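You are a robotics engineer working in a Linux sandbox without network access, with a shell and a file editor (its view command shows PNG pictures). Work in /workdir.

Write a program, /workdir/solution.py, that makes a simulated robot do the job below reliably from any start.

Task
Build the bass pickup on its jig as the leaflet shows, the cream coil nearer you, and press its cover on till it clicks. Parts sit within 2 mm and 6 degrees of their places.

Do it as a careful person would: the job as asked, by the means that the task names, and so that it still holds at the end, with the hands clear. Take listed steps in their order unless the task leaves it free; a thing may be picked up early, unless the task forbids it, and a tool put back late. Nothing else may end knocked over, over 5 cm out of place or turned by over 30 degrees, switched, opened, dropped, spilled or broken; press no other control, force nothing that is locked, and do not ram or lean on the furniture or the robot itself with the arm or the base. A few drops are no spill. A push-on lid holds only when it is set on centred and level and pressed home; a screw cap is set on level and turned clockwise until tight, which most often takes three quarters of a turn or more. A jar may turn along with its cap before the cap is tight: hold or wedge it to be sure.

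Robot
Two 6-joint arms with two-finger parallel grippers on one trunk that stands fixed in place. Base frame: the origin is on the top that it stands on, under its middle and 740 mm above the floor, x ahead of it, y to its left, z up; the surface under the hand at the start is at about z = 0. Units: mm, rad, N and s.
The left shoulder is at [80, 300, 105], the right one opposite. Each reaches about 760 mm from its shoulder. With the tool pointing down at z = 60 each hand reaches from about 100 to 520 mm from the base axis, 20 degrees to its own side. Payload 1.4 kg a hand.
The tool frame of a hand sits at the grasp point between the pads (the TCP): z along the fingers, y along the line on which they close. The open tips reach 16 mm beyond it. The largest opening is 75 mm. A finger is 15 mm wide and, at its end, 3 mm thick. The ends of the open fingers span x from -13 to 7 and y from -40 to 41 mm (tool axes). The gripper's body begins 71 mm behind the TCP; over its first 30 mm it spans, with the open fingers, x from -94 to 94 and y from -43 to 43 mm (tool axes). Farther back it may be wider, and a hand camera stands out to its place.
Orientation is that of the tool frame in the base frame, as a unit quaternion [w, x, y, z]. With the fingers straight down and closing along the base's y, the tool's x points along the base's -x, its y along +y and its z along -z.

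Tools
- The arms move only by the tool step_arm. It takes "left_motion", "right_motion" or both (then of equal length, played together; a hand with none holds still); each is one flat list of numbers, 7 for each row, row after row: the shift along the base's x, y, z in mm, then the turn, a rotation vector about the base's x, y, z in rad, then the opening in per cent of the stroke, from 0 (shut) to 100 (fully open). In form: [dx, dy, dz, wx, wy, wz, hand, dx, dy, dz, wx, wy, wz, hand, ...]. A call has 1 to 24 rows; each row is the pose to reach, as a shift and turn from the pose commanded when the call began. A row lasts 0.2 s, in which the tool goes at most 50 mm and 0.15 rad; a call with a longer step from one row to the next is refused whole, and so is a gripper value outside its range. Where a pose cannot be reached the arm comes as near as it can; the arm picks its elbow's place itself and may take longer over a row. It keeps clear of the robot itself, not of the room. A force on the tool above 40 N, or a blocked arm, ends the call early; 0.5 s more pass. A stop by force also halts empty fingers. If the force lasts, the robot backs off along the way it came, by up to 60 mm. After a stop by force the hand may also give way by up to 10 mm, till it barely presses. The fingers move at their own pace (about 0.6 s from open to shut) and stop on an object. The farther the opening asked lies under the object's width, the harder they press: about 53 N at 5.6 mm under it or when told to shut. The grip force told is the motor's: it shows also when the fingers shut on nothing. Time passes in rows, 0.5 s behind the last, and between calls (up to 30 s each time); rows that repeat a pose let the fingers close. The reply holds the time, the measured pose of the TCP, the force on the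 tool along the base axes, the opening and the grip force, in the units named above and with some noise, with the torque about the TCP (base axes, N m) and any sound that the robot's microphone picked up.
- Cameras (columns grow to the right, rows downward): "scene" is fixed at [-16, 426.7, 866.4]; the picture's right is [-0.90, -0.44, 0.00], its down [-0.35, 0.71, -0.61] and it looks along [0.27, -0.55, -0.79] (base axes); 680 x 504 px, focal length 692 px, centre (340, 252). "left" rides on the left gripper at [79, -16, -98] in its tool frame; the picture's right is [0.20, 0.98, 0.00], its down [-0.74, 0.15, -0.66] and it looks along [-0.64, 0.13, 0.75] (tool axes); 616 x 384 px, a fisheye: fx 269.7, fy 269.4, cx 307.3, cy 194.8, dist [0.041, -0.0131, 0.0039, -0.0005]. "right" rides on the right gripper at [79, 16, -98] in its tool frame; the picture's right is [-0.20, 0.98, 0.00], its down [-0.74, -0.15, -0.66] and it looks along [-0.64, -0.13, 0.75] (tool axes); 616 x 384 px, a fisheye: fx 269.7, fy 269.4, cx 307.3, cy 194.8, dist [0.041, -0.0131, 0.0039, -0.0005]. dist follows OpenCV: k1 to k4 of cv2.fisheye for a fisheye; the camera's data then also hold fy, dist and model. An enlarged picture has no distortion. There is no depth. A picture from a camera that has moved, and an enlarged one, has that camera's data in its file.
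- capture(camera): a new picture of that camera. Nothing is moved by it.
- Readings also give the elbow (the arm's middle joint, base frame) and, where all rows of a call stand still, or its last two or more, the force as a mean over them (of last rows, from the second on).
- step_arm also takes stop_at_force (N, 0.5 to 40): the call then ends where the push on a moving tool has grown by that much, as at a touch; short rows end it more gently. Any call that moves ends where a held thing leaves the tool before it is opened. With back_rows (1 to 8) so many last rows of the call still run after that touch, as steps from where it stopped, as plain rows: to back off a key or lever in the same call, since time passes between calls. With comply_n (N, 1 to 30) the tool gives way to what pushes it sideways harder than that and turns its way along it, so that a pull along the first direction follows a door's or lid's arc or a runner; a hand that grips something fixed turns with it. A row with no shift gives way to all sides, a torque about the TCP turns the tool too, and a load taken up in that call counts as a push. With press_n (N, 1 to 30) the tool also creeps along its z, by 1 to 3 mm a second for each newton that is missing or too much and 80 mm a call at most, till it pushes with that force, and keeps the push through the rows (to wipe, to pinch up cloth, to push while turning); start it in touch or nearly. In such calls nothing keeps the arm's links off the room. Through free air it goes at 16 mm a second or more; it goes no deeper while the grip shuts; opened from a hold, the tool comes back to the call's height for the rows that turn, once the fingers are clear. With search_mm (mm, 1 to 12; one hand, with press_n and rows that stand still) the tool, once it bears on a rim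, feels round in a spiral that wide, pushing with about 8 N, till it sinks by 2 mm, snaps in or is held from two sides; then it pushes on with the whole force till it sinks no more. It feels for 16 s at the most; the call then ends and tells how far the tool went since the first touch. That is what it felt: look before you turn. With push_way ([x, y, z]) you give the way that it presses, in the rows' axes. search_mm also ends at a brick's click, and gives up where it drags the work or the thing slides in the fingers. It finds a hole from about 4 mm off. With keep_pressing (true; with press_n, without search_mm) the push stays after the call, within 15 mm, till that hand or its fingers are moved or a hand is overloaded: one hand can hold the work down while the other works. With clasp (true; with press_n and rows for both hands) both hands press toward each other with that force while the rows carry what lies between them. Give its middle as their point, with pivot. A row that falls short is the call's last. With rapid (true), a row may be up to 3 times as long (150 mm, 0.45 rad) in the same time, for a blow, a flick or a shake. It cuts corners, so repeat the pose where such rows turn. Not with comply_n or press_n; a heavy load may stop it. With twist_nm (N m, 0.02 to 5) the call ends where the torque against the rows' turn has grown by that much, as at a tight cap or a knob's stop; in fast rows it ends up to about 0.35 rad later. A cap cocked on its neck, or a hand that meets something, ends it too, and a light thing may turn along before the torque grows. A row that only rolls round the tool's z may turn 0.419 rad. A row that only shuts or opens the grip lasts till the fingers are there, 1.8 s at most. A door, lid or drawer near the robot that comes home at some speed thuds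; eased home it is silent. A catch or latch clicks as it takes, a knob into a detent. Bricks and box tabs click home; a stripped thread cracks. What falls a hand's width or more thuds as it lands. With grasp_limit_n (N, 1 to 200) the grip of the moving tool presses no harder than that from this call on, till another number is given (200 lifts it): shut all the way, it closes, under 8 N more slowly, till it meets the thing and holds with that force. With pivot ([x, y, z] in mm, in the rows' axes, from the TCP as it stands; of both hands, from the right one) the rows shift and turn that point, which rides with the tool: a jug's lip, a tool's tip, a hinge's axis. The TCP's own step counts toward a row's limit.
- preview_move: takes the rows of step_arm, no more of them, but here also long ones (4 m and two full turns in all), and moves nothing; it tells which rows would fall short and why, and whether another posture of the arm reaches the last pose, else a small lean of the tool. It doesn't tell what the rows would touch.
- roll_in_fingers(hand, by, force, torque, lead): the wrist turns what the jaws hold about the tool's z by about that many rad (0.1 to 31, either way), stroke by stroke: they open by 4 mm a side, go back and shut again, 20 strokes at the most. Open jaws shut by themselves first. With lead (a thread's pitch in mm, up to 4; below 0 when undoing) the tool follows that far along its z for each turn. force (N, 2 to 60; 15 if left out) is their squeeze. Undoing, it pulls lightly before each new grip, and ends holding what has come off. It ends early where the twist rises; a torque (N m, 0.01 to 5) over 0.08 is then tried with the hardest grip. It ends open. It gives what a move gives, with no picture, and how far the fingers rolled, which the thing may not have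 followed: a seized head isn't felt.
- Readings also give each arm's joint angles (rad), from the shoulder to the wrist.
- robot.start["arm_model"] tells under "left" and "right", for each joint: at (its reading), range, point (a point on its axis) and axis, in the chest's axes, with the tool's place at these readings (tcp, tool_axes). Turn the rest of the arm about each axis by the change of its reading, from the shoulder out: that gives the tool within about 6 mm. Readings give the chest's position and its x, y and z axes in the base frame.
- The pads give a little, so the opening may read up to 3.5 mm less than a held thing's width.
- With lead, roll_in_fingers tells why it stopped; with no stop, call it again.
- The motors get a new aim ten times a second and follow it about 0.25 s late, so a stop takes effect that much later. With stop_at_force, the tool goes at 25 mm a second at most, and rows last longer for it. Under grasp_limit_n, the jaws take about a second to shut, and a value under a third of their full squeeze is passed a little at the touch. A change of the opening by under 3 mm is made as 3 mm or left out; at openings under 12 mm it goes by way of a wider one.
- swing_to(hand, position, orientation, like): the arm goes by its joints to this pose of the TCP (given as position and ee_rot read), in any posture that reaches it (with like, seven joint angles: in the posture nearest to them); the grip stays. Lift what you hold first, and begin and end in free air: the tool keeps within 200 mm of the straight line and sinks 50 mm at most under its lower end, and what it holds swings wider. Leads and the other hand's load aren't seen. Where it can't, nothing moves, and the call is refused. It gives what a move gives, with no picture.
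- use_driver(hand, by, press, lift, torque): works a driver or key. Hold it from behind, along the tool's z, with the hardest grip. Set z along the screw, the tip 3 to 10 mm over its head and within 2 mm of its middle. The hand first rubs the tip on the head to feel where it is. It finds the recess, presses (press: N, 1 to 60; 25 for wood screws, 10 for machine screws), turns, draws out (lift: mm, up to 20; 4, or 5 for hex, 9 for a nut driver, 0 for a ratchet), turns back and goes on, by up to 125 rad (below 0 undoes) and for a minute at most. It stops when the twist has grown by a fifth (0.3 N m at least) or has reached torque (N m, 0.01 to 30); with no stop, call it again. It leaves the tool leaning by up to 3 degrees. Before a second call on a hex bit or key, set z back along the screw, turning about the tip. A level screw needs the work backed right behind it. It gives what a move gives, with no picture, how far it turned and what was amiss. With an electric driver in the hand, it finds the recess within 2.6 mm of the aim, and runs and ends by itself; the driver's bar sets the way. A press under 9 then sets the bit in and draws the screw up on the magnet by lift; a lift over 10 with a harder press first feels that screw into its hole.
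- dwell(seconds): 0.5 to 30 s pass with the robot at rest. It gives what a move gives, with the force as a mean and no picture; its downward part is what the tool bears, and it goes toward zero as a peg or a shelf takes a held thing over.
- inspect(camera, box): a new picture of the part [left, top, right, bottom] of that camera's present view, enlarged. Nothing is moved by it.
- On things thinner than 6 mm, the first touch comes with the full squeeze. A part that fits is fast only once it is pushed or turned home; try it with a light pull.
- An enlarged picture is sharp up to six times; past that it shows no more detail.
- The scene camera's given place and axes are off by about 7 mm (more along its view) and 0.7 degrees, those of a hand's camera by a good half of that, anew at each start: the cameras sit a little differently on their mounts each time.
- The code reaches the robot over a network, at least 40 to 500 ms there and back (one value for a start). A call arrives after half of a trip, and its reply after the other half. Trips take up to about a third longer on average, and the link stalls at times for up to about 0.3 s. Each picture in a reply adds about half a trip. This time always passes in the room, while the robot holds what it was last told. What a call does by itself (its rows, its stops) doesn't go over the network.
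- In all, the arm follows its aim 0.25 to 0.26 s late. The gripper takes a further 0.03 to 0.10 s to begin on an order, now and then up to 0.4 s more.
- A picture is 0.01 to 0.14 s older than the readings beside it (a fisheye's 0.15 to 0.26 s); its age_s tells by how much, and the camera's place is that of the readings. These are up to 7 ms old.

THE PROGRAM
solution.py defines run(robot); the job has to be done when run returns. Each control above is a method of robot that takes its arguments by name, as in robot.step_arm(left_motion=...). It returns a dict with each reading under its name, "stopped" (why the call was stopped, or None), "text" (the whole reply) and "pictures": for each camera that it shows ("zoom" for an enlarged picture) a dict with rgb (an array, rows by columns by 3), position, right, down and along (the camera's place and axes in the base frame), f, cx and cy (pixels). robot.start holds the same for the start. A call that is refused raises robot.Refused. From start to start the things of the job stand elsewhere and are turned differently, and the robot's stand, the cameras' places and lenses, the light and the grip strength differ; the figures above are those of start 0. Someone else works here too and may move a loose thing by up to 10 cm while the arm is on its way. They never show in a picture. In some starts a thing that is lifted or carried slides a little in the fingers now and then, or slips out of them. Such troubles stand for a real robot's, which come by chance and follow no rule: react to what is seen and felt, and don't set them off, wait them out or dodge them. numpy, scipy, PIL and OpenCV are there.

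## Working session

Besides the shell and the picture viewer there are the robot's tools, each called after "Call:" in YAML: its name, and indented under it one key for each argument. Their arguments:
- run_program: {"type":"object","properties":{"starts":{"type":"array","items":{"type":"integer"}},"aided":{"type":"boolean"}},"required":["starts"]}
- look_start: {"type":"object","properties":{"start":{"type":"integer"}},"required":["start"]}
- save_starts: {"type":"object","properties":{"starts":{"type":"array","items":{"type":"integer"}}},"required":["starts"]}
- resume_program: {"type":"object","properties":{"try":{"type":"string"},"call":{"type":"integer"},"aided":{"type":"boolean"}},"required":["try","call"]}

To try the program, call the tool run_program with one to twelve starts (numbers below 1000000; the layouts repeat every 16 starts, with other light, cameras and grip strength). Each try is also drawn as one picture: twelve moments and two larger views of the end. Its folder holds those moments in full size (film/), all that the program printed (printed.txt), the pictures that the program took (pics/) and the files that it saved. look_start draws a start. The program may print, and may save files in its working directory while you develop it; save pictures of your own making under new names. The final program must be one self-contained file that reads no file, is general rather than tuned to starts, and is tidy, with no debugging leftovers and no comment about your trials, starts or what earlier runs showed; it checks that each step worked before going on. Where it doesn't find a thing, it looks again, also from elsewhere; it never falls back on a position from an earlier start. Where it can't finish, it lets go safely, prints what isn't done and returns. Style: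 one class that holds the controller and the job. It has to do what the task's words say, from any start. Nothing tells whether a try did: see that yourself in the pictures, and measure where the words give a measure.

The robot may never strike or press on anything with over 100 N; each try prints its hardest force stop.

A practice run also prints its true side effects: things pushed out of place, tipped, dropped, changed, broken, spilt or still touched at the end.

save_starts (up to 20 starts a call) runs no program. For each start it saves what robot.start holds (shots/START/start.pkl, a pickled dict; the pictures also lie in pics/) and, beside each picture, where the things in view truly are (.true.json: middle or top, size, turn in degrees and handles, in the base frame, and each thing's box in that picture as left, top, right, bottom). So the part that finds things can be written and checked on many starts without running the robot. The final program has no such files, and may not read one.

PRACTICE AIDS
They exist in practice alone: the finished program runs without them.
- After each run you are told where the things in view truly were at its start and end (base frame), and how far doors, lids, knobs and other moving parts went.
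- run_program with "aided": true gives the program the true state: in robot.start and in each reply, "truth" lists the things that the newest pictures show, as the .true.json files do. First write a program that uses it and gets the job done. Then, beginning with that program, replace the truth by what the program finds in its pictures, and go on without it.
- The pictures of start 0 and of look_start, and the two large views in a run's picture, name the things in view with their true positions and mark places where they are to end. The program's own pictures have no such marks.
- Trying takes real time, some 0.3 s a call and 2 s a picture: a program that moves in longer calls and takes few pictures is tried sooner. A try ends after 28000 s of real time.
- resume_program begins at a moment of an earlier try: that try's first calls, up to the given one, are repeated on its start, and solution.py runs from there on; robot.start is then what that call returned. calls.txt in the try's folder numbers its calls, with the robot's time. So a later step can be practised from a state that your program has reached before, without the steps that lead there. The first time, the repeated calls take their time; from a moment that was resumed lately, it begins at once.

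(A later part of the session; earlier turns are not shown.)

View /workdir/v/leaf.png

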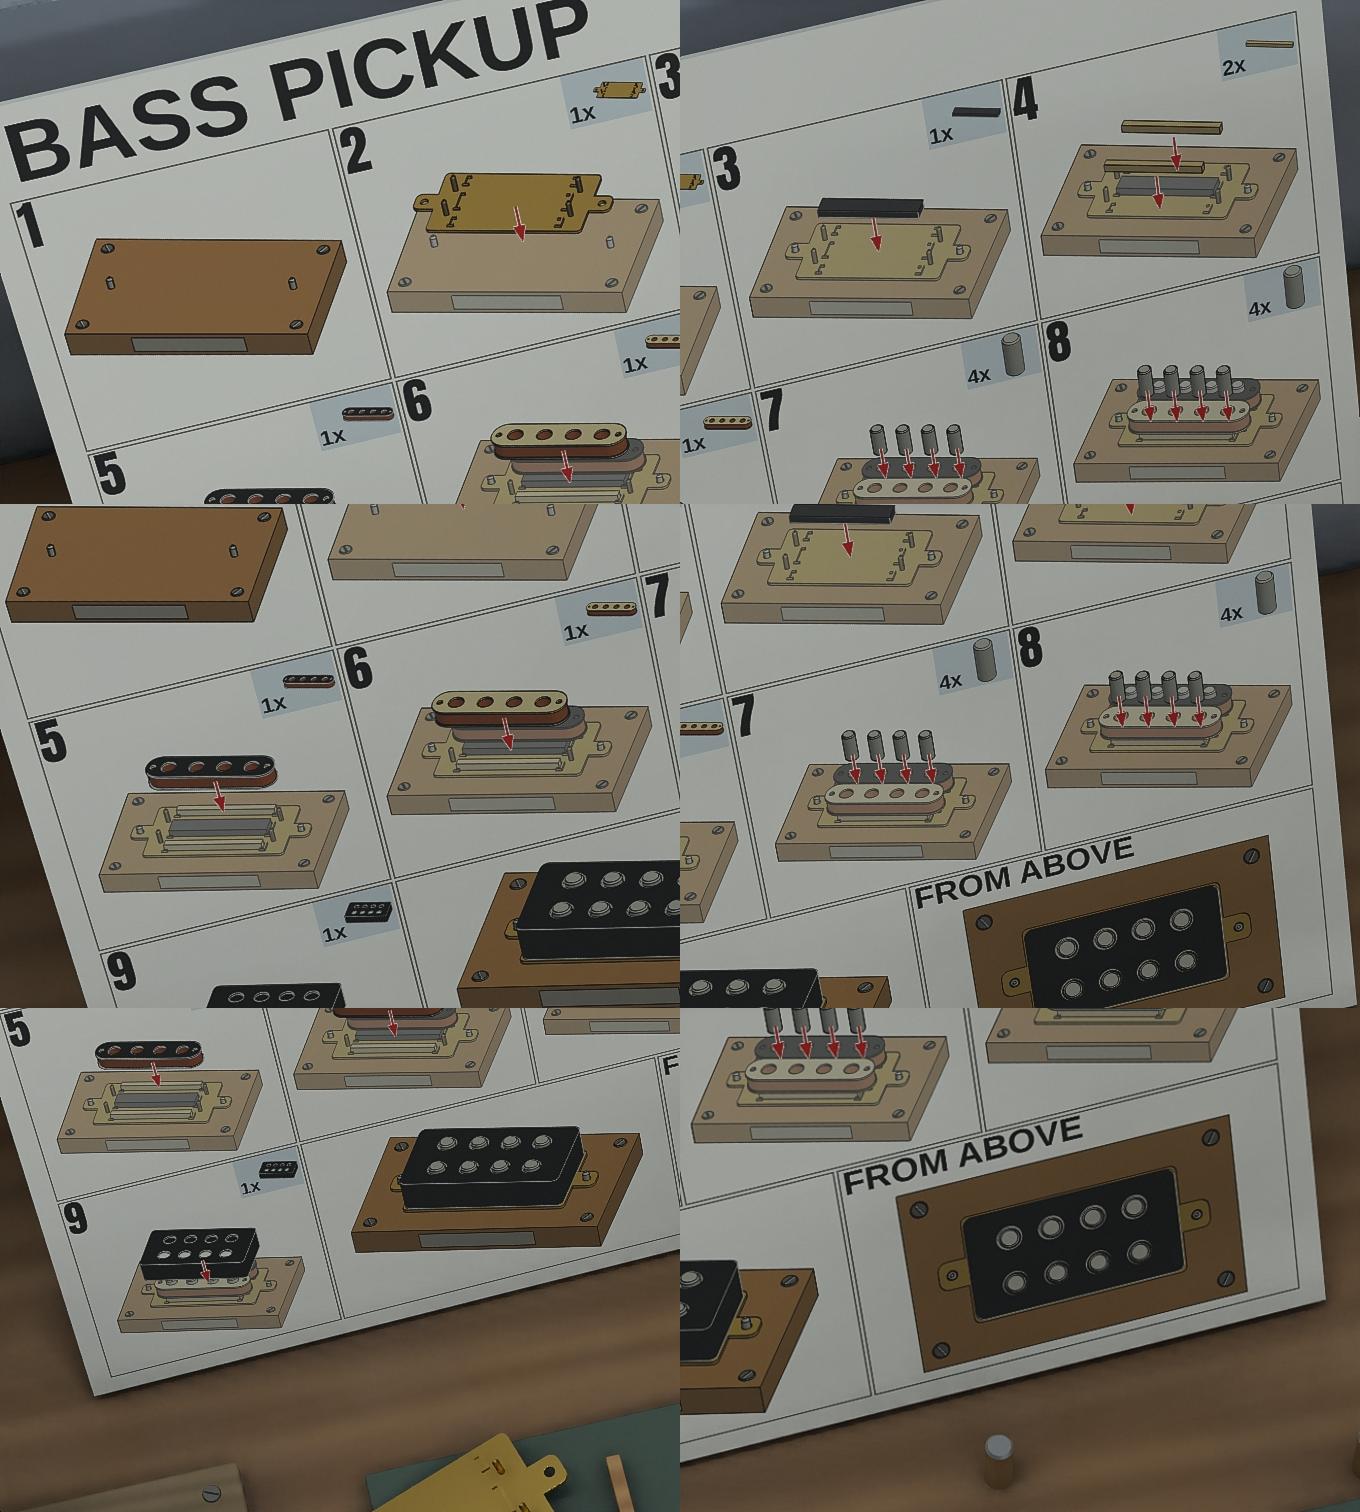

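View /workdir/v/a.png

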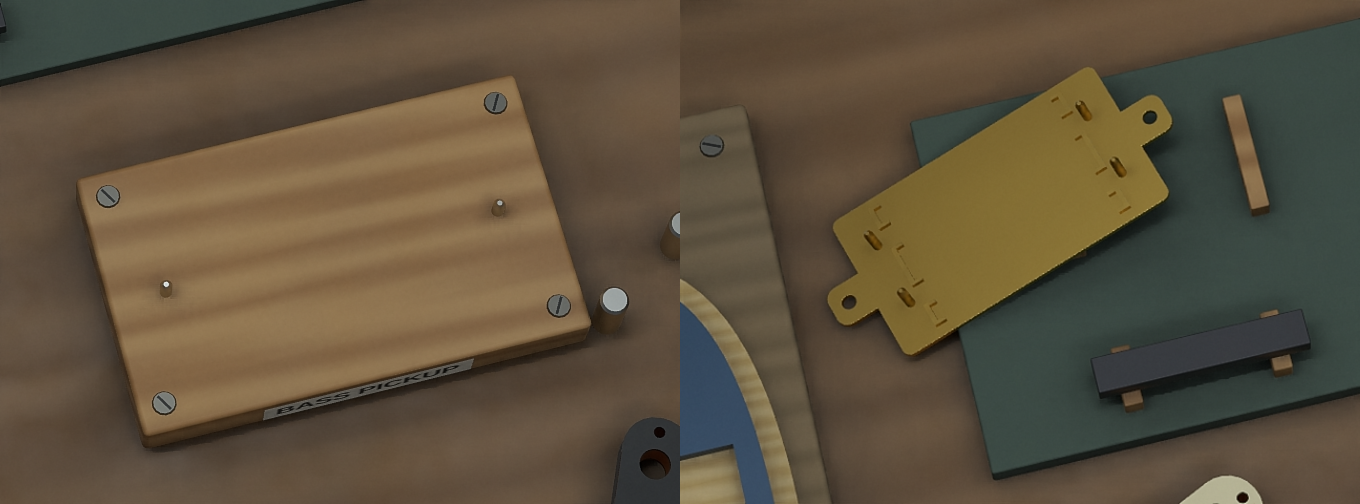

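Call:
save_starts:
  starts: [16,17,18,19,20,21,22,23,24,25,26,27,28,29,30,31]

```text
shots/16: start.pkl, pics/000_scene.true.json, pics/000_right.true.json, pics/000_left.true.json
shots/17: start.pkl, pics/000_scene.true.json, pics/000_right.true.json, pics/000_left.true.json
shots/18: start.pkl, pics/000_scene.true.json, pics/000_right.true.json, pics/000_left.true.json
shots/19: start.pkl, pics/000_scene.true.json, pics/000_right.true.json, pics/000_left.true.json
shots/20: start.pkl, pics/000_scene.true.json, pics/000_right.true.json, pics/000_left.true.json
shots/21: start.pkl, pics/000_scene.true.json, pics/000_right.true.json, pics/000_left.true.json
shots/22: start.pkl, pics/000_scene.true.json, pics/000_right.true.json, pics/000_left.true.json
shots/23: start.pkl, pics/000_scene.true.json, pics/000_right.true.json, pics/000_left.true.json
shots/24: start.pkl, pics/000_scene.true.json, pics/000_right.true.json, pics/000_left.true.json
shots/25: start.pkl, pics/000_scene.true.json, pics/000_right.true.json, pics/000_left.true.json
shots/26: start.pkl, pics/000_scene.true.json, pics/000_right.true.json, pics/000_left.true.json
shots/27: start.pkl, pics/000_scene.true.json, pics/000_right.true.json, pics/000_left.true.json
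shots/28: start.pkl, pics/000_scene.true.json, pics/000_right.true.json, pics/000_left.true.json
shots/29: start.pkl, pics/000_scene.true.json, pics/000_right.true.json, pics/000_left.true.json
shots/30: start.pkl, pics/000_scene.true.json, pics/000_right.true.json, pics/000_left.true.json
shots/31: start.pkl, pics/000_scene.true.json, pics/000_right.true.json, pics/000_left.true.json
```

```bash
cd /workdir; python3 -c "
import json,pickle,numpy as np
for s in range(16):
    a=json.load(open(f'shots/{s}/pics/000_scene.true.json'))['things']; b=json.load(open(f'shots/{s+16}/pics/000_scene.true.json'))['things']
    A=np.array([t['centre'] for t in a][:15]);B=np.array([t['centre'] for t in b][:15])
    st=pickle.load(open(f'shots/{s+16}/start.pkl','rb'))
    p=st['pictures']['scene']
    print(s,np.abs(A-B).max(), p['position'],p['f'], st['pictures']['right']['f'],st['pictures']['right']['dist'], st['pictures']['right']['cx'])
"
cat > solution.py <<'EOF'
import numpy as np, time, pickle, os, sys
from scipy.spatial.transform import Rotation as Rot
def q2R(q): return Rot.from_quat([q[1],q[2],q[3],q[0]]).as_matrix()
DOWN=np.diag([-1.,1,-1])
def Rz(a): return Rot.from_euler('z',a,degrees=True).as_matrix()
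def Ry(a): return Rot.from_euler('y',a,degrees=True).as_matrix()
def run(robot):
    print(os.getcwd(), os.cpu_count(), sys.version, os.path.exists('/workdir/shots'))
    log=[]
    cmd={h:[np.array(robot.start[h+'_position']),q2R(robot.start[h+'_ee_rot'])] for h in ('left','right')}
    def go(h,p,R,g=100):
        p=np.array(p,float)
        d=p-cmd[h][0]; w=Rot.from_matrix(R@cmd[h][1].T).as_rotvec()
        n=int(max(np.linalg.norm(d)/35,np.linalg.norm(w)/0.12))+1
        rows=[]
        for i in list(range(1,n+1))+[n]:
            rows+=list(d*i/n)+list(w*i/n)+[g]
        t=time.time()
        r=robot.step_arm(**{h+'_motion':[float(x) for x in rows]})
        cmd[h]=[p,R]
        print('go',h,p,'err',np.round(np.array(r[h+'_position'])-p,1),np.round(np.degrees(Rot.from_matrix(q2R(r[h+'_ee_rot'])@R.T).as_rotvec()),1),r['stopped'],r[h+'_wrist_force'],r[h+'_joint angles'],n,round(time.time()-t,2))
        return r
    def look(h,z=2.0,c=(307,195)):
        w=308/z
        t=time.time()
        r=robot.inspect(camera=h,box=[c[0]-w,c[1]-w,c[0]+w,c[1]+w]); log.append(r)
        print('  look',r['text'],r['pictures']['zoom']['f'],round(time.time()-t,2))
    def cap(h):
        t=time.time()
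        r=robot.capture(camera=h); log.append(r)
        print('  cap',list(r.keys()),round(time.time()-t,2))
    h='right'
    go(h,[400,-300,160],DOWN)
    # plate, start 8
    go(h,[150,15,120],Rz(34)@DOWN); cap(h)
    go(h,[150,15,50],Rz(34)@DOWN); cap(h); look(h,1.6); look(h,2.5)
    go(h,[150,15,50],Rz(124)@DOWN); look(h,2); look(h,5,(307,90))
    go(h,[241,28,50],Rz(57)@DOWN); look(h,2.5)
    go(h,[175,-79,50],Rz(119)@DOWN); look(h,2.5)
    go(h,[270,-130,70],Rz(0)@DOWN); look(h,1.6)
    robot.inspect(camera='scene',box=[200,100,480,380])
    go(h,[270,-130,70],Rz(90)@DOWN,0); look(h,1.6); look(h,5)
    robot.inspect(camera='scene',box=[200,100,480,380])
    go(h,[187,-340,70],Rz(0)@DOWN,100); look(h,2)
    go(h,[246,-267,50],Rz(0)@DOWN,30); look(h,4)
    go(h,[440,-132,50],Rz(90)@DOWN,30); look(h,2)
    go(h,[374,-14,50],Rz(90)@DOWN,30); look(h,2)
    pickle.dump(log,open('log.pkl','wb'))
EOF
```

```text
0 0.0 [ 73.1 203.7 989.1] 678.8 269.7 [ 0.041  -0.0131  0.0039 -0.0005] 307.3
1 0.0 [-104.5  556.6  752. ] 692.4 269.7 [ 0.041  -0.0131  0.0039 -0.0005] 307.3
2 0.0 [ 27.6 457.  848.9] 692.4 269.7 [ 0.041  -0.0131  0.0039 -0.0005] 307.3
3 277.0 [ -414.9 -1668.1  1323.7] 692.4 269.7 [ 0.041  -0.0131  0.0039 -0.0005] 307.3
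4 0.0 [-153.1  420.5  724.6] 692.4 269.7 [ 0.041  -0.0131  0.0039 -0.0005] 307.3
5 0.0 [-24.7 341.4 850.3] 646.1 269.7 [ 0.041  -0.0131  0.0039 -0.0005] 307.3
6 0.0 [-119.2  359.4  829.4] 692.4 269.7 [ 0.041  -0.0131  0.0039 -0.0005] 307.3
7 0.0 [-207.5  403.6  797.5] 692.4 269.7 [ 0.041  -0.0131  0.0039 -0.0005] 307.3
8 0.0 [-118.7  426.8  848.2] 692.4 269.7 [ 0.041  -0.0131  0.0039 -0.0005] 307.3
9 0.0 [-90.8 377.6 873.7] 656.7 269.7 [ 0.041  -0.0131  0.0039 -0.0005] 307.3
10 226.0 [  34.2 -765.   639.4] 586.2 269.7 [ 0.041  -0.0131  0.0039 -0.0005] 307.3
11 0.0 [-193.1  373.7  755.6] 692.4 269.7 [ 0.041  -0.0131  0.0039 -0.0005] 307.3
12 0.0 [-282.6  470.3  674.2] 595.9 269.7 [ 0.041  -0.0131  0.0039 -0.0005] 307.3
13 0.0 [ 14.1 378.3 854.1] 692.4 269.7 [ 0.041  -0.0131  0.0039 -0.0005] 307.3
14 0.0 [-326.4  450.9  661.8] 626.6 269.7 [ 0.041  -0.0131  0.0039 -0.0005] 307.3
15 720.0 [-128.7  507.   804.6] 608.7 269.7 [ 0.041  -0.0131  0.0039 -0.0005] 307.3
```

Call:
run_program:
  starts: [8]

```text
start 8: the program crashed; ended at 6 s after 6 calls; force stops 0; side effects: none; picture: runs/005_start8/film.png
truly, at the start (base frame, mm): base plate middle [150.0, 15.0, 7.0], turned -56.0 degrees; bar magnet middle [374.0, -14.0, 18.0], turned -90.0 degrees; maple spacer middle [463.0, -132.0, 18.0], turned -90.0 degrees; maple spacer middle [429.0, -132.0, 18.0], turned -90.0 degrees; cream coil middle [241.0, 28.0, 7.0], turned -33.0 degrees; black coil middle [175.0, -79.0, 7.0], turned 29.0 degrees; pole piece middle [175.0, -140.0, 12.0], turned -127.0 degrees; pole piece middle [502.0, -302.0, 12.0], turned 126.0 degrees; pole piece middle [246.0, -267.0, 12.0], turned -49.0 degrees; pole piece middle [495.0, -80.0, 12.0], turned 32.0 degrees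; pole piece middle [325.0, -245.0, 12.0], turned 10.0 degrees; pole piece middle [482.0, 73.0, 12.0], turned 46.0 degrees; pole piece middle [489.0, -21.0, 12.0], turned 100.0 degrees; pole piece middle [134.0, -207.0, 12.0], turned 131.0 degrees; pickup cover middle [187.0, -340.0, 11.0], turned 174.0 degrees; guitar polish bottle middle [399.0, -468.0, 45.0], turned -90.0 degrees
truly, at the end (base frame, mm): base plate middle [150.0, 15.0, 7.0], turned -56.0 degrees; bar magnet middle [374.0, -14.0, 18.0], turned -90.0 degrees; maple spacer middle [463.0, -132.0, 18.0], turned -90.0 degrees; maple spacer middle [429.0, -132.0, 18.0], turned -90.0 degrees; cream coil middle [241.0, 28.0, 7.0], turned -33.0 degrees; black coil middle [175.0, -79.0, 7.0], turned 29.0 degrees; pole piece middle [175.0, -140.0, 12.0], turned -127.0 degrees; pole piece middle [502.0, -302.0, 12.0], turned 126.0 degrees; pole piece middle [246.0, -267.0, 12.0], turned -49.0 degrees; pole piece middle [495.0, -80.0, 12.0], turned 32.0 degrees; pole piece middle [325.0, -245.0, 12.0], turned 10.0 degrees; pole piece middle [482.0, 73.0, 12.0], turned 46.0 degrees; pole piece middle [489.0, -21.0, 12.0], turned 100.0 degrees; pole piece middle [134.0, -207.0, 12.0], turned 131.0 degrees; pickup cover middle [187.0, -340.0, 11.0], turned 174.0 degrees; leaflet middle [641.0, 423.0, 133.0], turned -90.0 degrees
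/workdir/runs/005_start8 2 3.13.15 (main, Aug  5 2026, 12:25:43) [GCC 15.3.0] True
go right [ 400. -300.  160.] err [ 0.3  1.8 -7. ] [ 0.1 -0.3 -0.3] None [-2.7, 0.6, -1.3] [0.003, 0.454, 0.0, 1.152, 1.531, 1.569, 0.01] 1 0.67
go right [150.  15. 120.] err [-2.8  1.8 -5.2] [ 0.3 -0.2 -0.1] None [-1.8, -3.6, -1.7] [1.222, 0.344, 0.0, 1.459, 1.332, 1.571, 0.632] 12 2.54
  cap ['stopped', 'text', 'taken', 'pictures'] 1.41
go right [150.  15.  50.] err [-0.9  0.4 -4.9] [ 0.   0.  -0.5] None [-0.2, -0.3, 0.1] [1.216, 0.382, 0.0, 1.688, 1.072, 1.571, 0.63] 3 0.92
  cap ['stopped', 'text', 'taken', 'pictures'] 1.38
Traceback (most recent call last):
  File "solution.py", line 36, in run
    go(h,[150,15,50],Rz(34)@DOWN); cap(h); look(h,1.6); look(h,2.5)
                                           ~~~~^^^^^^^
  File "solution.py", line 26, in look
    r=robot.inspect(camera=h,box=[c[0]-w,c[1]-w,c[0]+w,c[1]+w]); log.append(r)
Refused: 387.5 is not a number from 0 to 384
```

```bash
cd /workdir; sed -i 's/box=\[c\[0\]-w,c\[1\]-w,c\[0\]+w,c\[1\]+w\]/box=[max(0,c[0]-w),max(0,c[1]-w),min(616,c[0]+w),min(384,c[1]+w)]/' solution.py; python3 -c "
import json
for s in (3,10,15):
  for k in (s,s+16):
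    print(k,[(t['name'][:5],[int(x) for x in t['centre']]) for t in json.load(open(f'shots/{k}/pics/000_scene.true.json'))['things']])
import pickle,cv2,numpy as np
ims=[pickle.load(open(f'/workdir/shots/{s}/start.pkl','rb'))['pictures']['scene']['rgb'] for s in (19,26,31,28)]
cv2.imwrite(f'/workdir/v/a.png',np.vstack([np.hstack(ims[:2]),np.hstack(ims[2:])])[:,:,::-1])
"
```

```text
3 [('base ', [201, 64, 7]), ('bar m', [417, 2, 18]), ('maple', [509, -114, 18]), ('maple', [475, -115, 18]), ('cream', [144, -149, 7]), ('black', [319, 81, 7]), ('pole ', [294, -183, 5]), ('pole ', [426, -354, 12]), ('pole ', [421, -250, 20]), ('pole ', [215, -23, 12]), ('pole ', [412, -143, 20]), ('pole ', [224, -181, 12]), ('pole ', [338, -313, 12]), ('pole ', [181, -320, 12]), ('picku', [323, -239, 11]), ('guita', [399, -418, 45])]
19 [('base ', [201, 64, 7]), ('bar m', [417, 2, 18]), ('maple', [509, -114, 18]), ('maple', [475, -115, 18]), ('black', [319, 81, 7]), ('pole ', [294, -183, 5]), ('pole ', [426, -354, 12]), ('pole ', [421, -250, 20]), ('pole ', [412, -143, 20]), ('pole ', [224, -181, 12]), ('pole ', [338, -313, 12]), ('picku', [323, -239, 11]), ('guita', [399, -418, 45]), ('sound', [458, -418, 37]), ('strin', [340, -418, 34]), ('fret ', [281, -418, 37])]
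10 [('base ', [133, 7, 14]), ('bar m', [374, -14, 18]), ('maple', [463, -132, 18]), ('maple', [429, -132, 18]), ('cream', [126, -151, 7]), ('black', [142, -39, 7]), ('pole ', [368, -261, 20]), ('pole ', [320, -138, 12]), ('pole ', [509, -300, 12]), ('pole ', [502, -204, 12]), ('pole ', [391, -70, 20]), ('pole ', [321, -235, 12]), ('pole ', [374, -107, 20]), ('pole ', [162, -192, 12]), ('picku', [247, -351, 11]), ('guita', [399, -468, 45])]
26 [('base ', [133, 7, 14]), ('bar m', [374, -14, 18]), ('maple', [463, -132, 18]), ('maple', [429, -132, 18]), ('black', [142, -39, 7]), ('pole ', [368, -261, 20]), ('pole ', [320, -138, 12]), ('pole ', [509, -300, 12]), ('pole ', [502, -204, 12]), ('pole ', [391, -70, 20]), ('pole ', [321, -235, 12]), ('pole ', [374, -107, 20]), ('pole ', [162, -192, 12]), ('picku', [247, -351, 11]), ('guita', [399, -468, 45]), ('picku', [417, -132, 8])]
15 [('base ', [185, 16, 7]), ('bar m', [274, -14, 18]), ('maple', [363, -132, 18]), ('maple', [329, -132, 18]), ('cream', [416, -259, 7]), ('black', [8, -88, 7]), ('pole ', [351, -354, 12]), ('pole ', [-19, -149, 12]), ('pole ', [338, -78, 20]), ('pole ', [110, -238, 12]), ('pole ', [424, -78, 12]), ('pole ', [16, -149, 12]), ('pole ', [257, -248, 20]), ('pole ', [309, -167, 20]), ('picku', [202, -297, 11]), ('leafl', [541, 423, 133])]
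31 [('base ', [185, 16, 7]), ('bar m', [274, -14, 18]), ('maple', [363, -132, 18]), ('maple', [329, -132, 18]), ('cream', [416, -259, 7]), ('black', [8, -88, 7]), ('pole ', [351, -354, 12]), ('pole ', [338, -78, 20]), ('pole ', [110, -238, 12]), ('pole ', [424, -78, 12]), ('pole ', [16, -149, 12]), ('pole ', [257, -248, 20]), ('pole ', [309, -167, 20]), ('picku', [202, -297, 11]), ('leafl', [541, 423, 133]), ('sound', [358, -468, 37])]
```

Call:
run_program:
  starts: [8]

```text
start 8: the program ran to its end; ended at 36 s after 29 calls; force stops 0; side effects: none; picture: runs/006_start8/film.png
truly, at the start (base frame, mm): base plate middle [150.0, 15.0, 7.0], turned -56.0 degrees; bar magnet middle [374.0, -14.0, 18.0], turned -90.0 degrees; maple spacer middle [463.0, -132.0, 18.0], turned -90.0 degrees; maple spacer middle [429.0, -132.0, 18.0], turned -90.0 degrees; cream coil middle [241.0, 28.0, 7.0], turned -33.0 degrees; black coil middle [175.0, -79.0, 7.0], turned 29.0 degrees; pole piece middle [175.0, -140.0, 12.0], turned -127.0 degrees; pole piece middle [502.0, -302.0, 12.0], turned 126.0 degrees; pole piece middle [246.0, -267.0, 12.0], turned -49.0 degrees; pole piece middle [495.0, -80.0, 12.0], turned 32.0 degrees; pole piece middle [325.0, -245.0, 12.0], turned 10.0 degrees; pole piece middle [482.0, 73.0, 12.0], turned 46.0 degrees; pole piece middle [489.0, -21.0, 12.0], turned 100.0 degrees; pole piece middle [134.0, -207.0, 12.0], turned 131.0 degrees; pickup cover middle [187.0, -340.0, 11.0], turned 174.0 degrees; guitar polish bottle middle [399.0, -468.0, 45.0], turned -90.0 degrees
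truly, at the end (base frame, mm): base plate middle [101.0, 69.0, 7.0], turned -56.0 degrees; bar magnet middle [374.0, -14.0, 18.0], turned -90.0 degrees; maple spacer middle [463.0, -132.0, 18.0], turned -90.0 degrees; maple spacer middle [429.0, -132.0, 18.0], turned -90.0 degrees; cream coil middle [241.0, 28.0, 7.0], turned -33.0 degrees; black coil middle [175.0, -79.0, 7.0], turned 29.0 degrees; pole piece middle [175.0, -140.0, 12.0], turned -127.0 degrees; pole piece middle [246.0, -267.0, 12.0], turned -49.0 degrees; pole piece middle [495.0, -80.0, 12.0], turned 32.0 degrees; pole piece middle [482.0, 73.0, 12.0], turned 46.0 degrees; pole piece middle [489.0, -21.0, 12.0], turned 100.0 degrees; pole piece middle [134.0, -207.0, 12.0], turned 131.0 degrees; pickup cover middle [187.0, -340.0, 11.0], turned 174.0 degrees; pickup parts board middle [417.0, -132.0, 8.0], turned -90.0 degrees; leaflet middle [641.0, 423.0, 133.0], turned -90.0 degrees; long tone bar middle [451.0, 555.0, 7.0], turned 0.0 degrees
. 120.] err [-2.8  1.8 -5.2] [ 0.3 -0.2 -0.1] None [-1.8, -3.6, -1.7] [1.222, 0.344, 0.0, 1.459, 1.332, 1.571, 0.632] 12 2.46
  cap ['stopped', 'text', 'taken', 'pictures'] 1.47
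go right [150.  15.  50.] err [-0.9  0.4 -4.9] [ 0.   0.  -0.5] None [-0.2, -0.3, 0.1] [1.216, 0.382, 0.0, 1.688, 1.072, 1.571, 0.63] 3 1.5
  cap ['stopped', 'text', 'taken', 'pictures'] 1.52
  look 1.08 times; it has an f, cx and cy of its own 292.3 1.23
  look 2.18 times; it has an f, cx and cy of its own 588.3 1.2
go right [150.  15.  50.] err [-1.5  0.8 -8.3] [-0.2  0.3 -0.6] None [-0.1, 1.7, 0.3] [1.389, 0.374, 0.0, 1.712, 1.059, 1.569, -0.764] 14 2.93
  look 1.60 times; it has an f, cx and cy of its own 430.3 1.44
  look 4.16 times; it has an f, cx and cy of its own 1120.7 1.08
go right [241.  28.  50.] err [-1.2  0.9 -6.7] [ 0.4 -0.2  0.4] None [-0.9, -1.6, 0.0] [1.063, 0.595, 0.0, 1.375, 1.164, 1.569, 0.061] 10 2.54
  look 2.18 times; it has an f, cx and cy of its own 588.3 1.98
go right [175. -79.  50.] err [-2.2  0.1 -7.7] [-0.1  0.2 -0.4] None [0.2, 1.4, -0.5] [1.23, 0.072, 0.0, 2.087, 0.986, 1.569, -0.84] 10 2.21
  look 2.18 times; it has an f, cx and cy of its own 588.3 1.47
go right [ 270. -130.   70.] err [-1.   0.1 -7.7] [ 0.  -0.2  0.3] None [-1.3, 1.0, -0.8] [0.593, 0.152, 0.0, 1.913, 1.073, 1.574, 0.59] 18 3.32
  look 1.08 times; it has an f, cx and cy of its own 292.3 2.08
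go right [ 270. -130.   70.] err [-1.4 -0.4 -6.8] [ 0.   0.  -0.5] None [1.3, 1.5, 0.0] [0.796, 0.131, 0.0, 1.932, 1.077, 1.571, -0.766] 14 3.07
  look 1.08 times; it has an f, cx and cy of its own 292.3 1.5
  look 4.84 times; it has an f, cx and cy of its own 1305.7 1.35
go right [ 187. -340.   70.] err [20.7 51.1 -6.1] [-0.1 -0.6 22.4] None [1.6, -0.6, 0.6] [0.148, -0.302, 0.0, 2.323, 1.11, 1.573, -0.241] 14 2.95
  look 1.60 times; it has an f, cx and cy of its own 430.3 1.95
go right [ 246. -267.   50.] err [16.8 51.6 -5.6] [ 0.2  0.  22.4] None [-1.3, -0.9, -0.5] [0.393, 0.023, 0.0, 2.129, 0.99, 1.567, 0.002] 3 1.19
  look 3.80 times; it has an f, cx and cy of its own 1025.1 1.43
go right [ 440. -132.   50.] err [18.9 52.6 -6.4] [ 0.2 -0.1 21.8] None [1.3, 1.4, 1.3] [0.597, 0.808, 0.0, 1.016, 1.316, 1.567, -1.353] 14 3.09
  look 1.60 times; it has an f, cx and cy of its own 430.3 2.11
go right [374. -14.  50.] err [19.  53.7 -5.8] [ 0.6 -0.1 22.4] None [-0.7, -1.8, -0.5] [0.874, 1.014, 0.0, 0.637, 1.485, 1.566, -1.086] 4 1.43
  look 1.60 times; it has an f, cx and cy of its own 430.3 1.56
```

View /workdir/v/a.png

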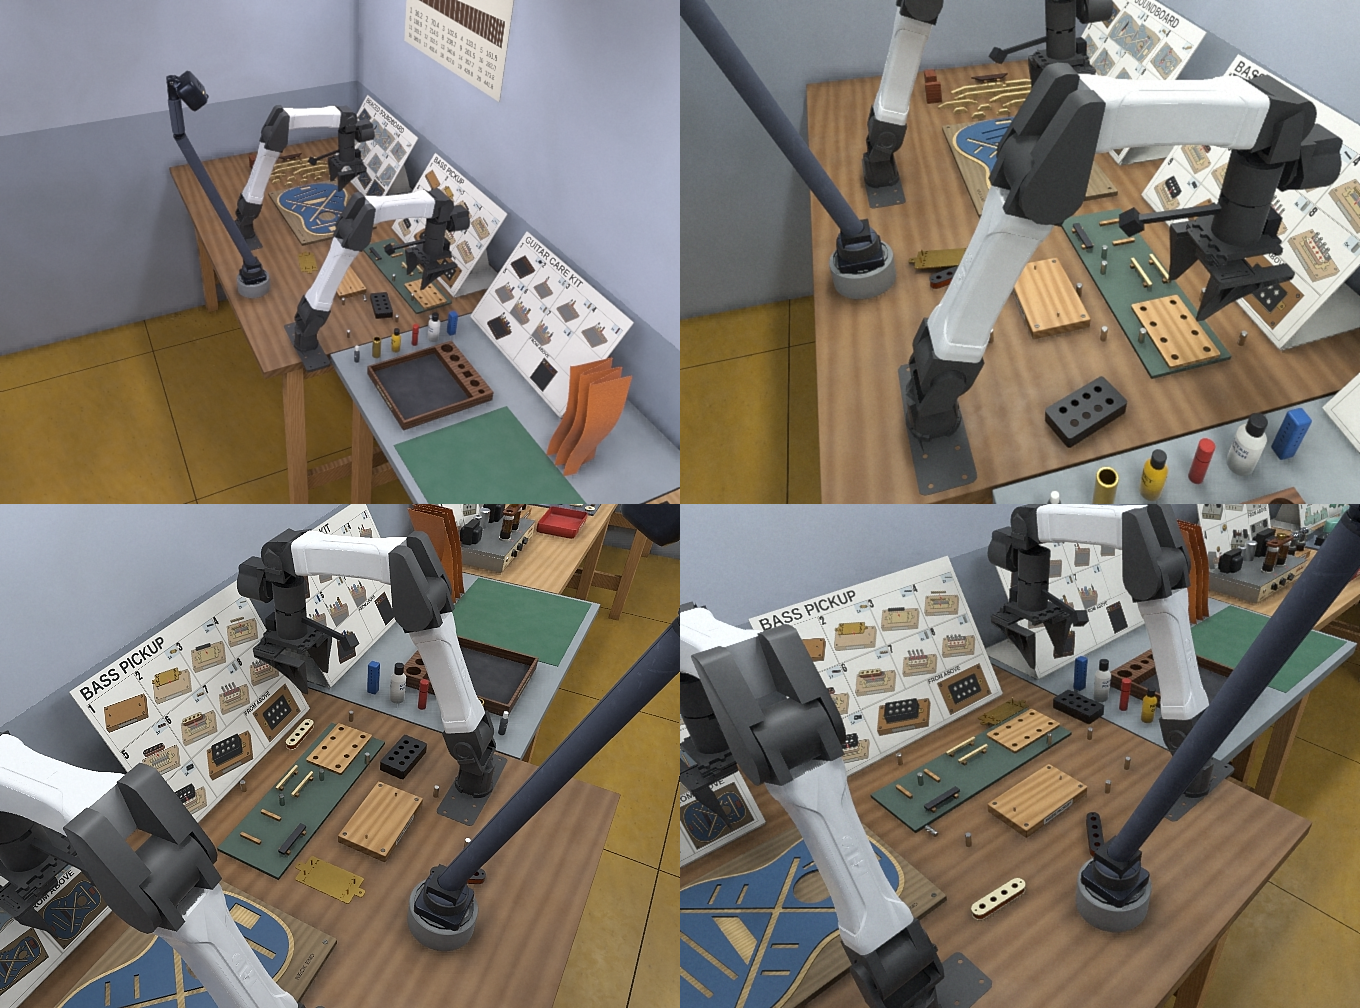

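```bash
cd /workdir/runs/006_start8; cat calls.txt | tr '\n' ';'; ls pics | grep png | tr '\n' ' '; python3 -c "
import cv2,numpy as np,glob
fs=sorted(glob.glob('pics/*_zoom.png'))
a=[cv2.imread(f) for f in fs]
a=[cv2.copyMakeBorder(i,0,616-i.shape[0],0,680-i.shape[1],0) if i.shape[0]<=616 else cv2.resize(i,(680,616)) for i in a]
print([f for f in fs],len(a))
cv2.imwrite('/workdir/v/a.png',np.vstack([np.hstack(a[0:3]),np.hstack(a[3:6])]))
cv2.imwrite('/workdir/v/b.png',np.vstack([np.hstack(a[6:9]),np.hstack(a[9:12])]))
import pickle
l=pickle.load(open('log.pkl','rb'));print(l[0]['text'],l[0]['taken'], l[2].keys())
"
```

```text
1 0.8 s step_arm;2 4.1 s step_arm;3 4.2 s capture;4 5.7 s step_arm;5 5.9 s capture;6 6.0 s inspect;7 6.2 s inspect;8 9.9 s step_arm;9 10.0 s inspect;10 10.2 s inspect;11 13.1 s step_arm;12 13.3 s inspect;13 16.2 s step_arm;14 16.3 s inspect;15 20.8 s step_arm;16 20.9 s inspect;17 21.1 s inspect;18 24.8 s step_arm;19 24.9 s inspect;20 25.1 s inspect;21 25.2 s inspect;22 28.1 s step_arm;23 28.2 s inspect;24 29.7 s step_arm;25 29.8 s inspect;26 33.5 s step_arm;27 33.6 s inspect;28 35.3 s step_arm;29 35.4 s inspect;000_left.png 000_right.png 000_scene.png 003_right.png 006_right.png 007_zoom.png 008_zoom.png 010_zoom.png 011_zoom.png 014_zoom.png 016_zoom.png 019_zoom.png 020_zoom.png 022_zoom.png 023_zoom.png 024_zoom.png 027_zoom.png 029_zoom.png 032_zoom.png 034_zoom.png ['pics/007_zoom.png', 'pics/008_zoom.png', 'pics/010_zoom.png', 'pics/011_zoom.png', 'pics/014_zoom.png', 'pics/016_zoom.png', 'pics/019_zoom.png', 'pics/020_zoom.png', 'pics/022_zoom.png', 'pics/023_zoom.png', 'pics/024_zoom.png', 'pics/027_zoom.png', 'pics/029_zoom.png', 'pics/032_zoom.png', 'pics/034_zoom.png'] 15
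taken  dict_keys(['stopped', 'text', '1.08 times; it has an f, cx and cy of its own', 'pictures'])
```

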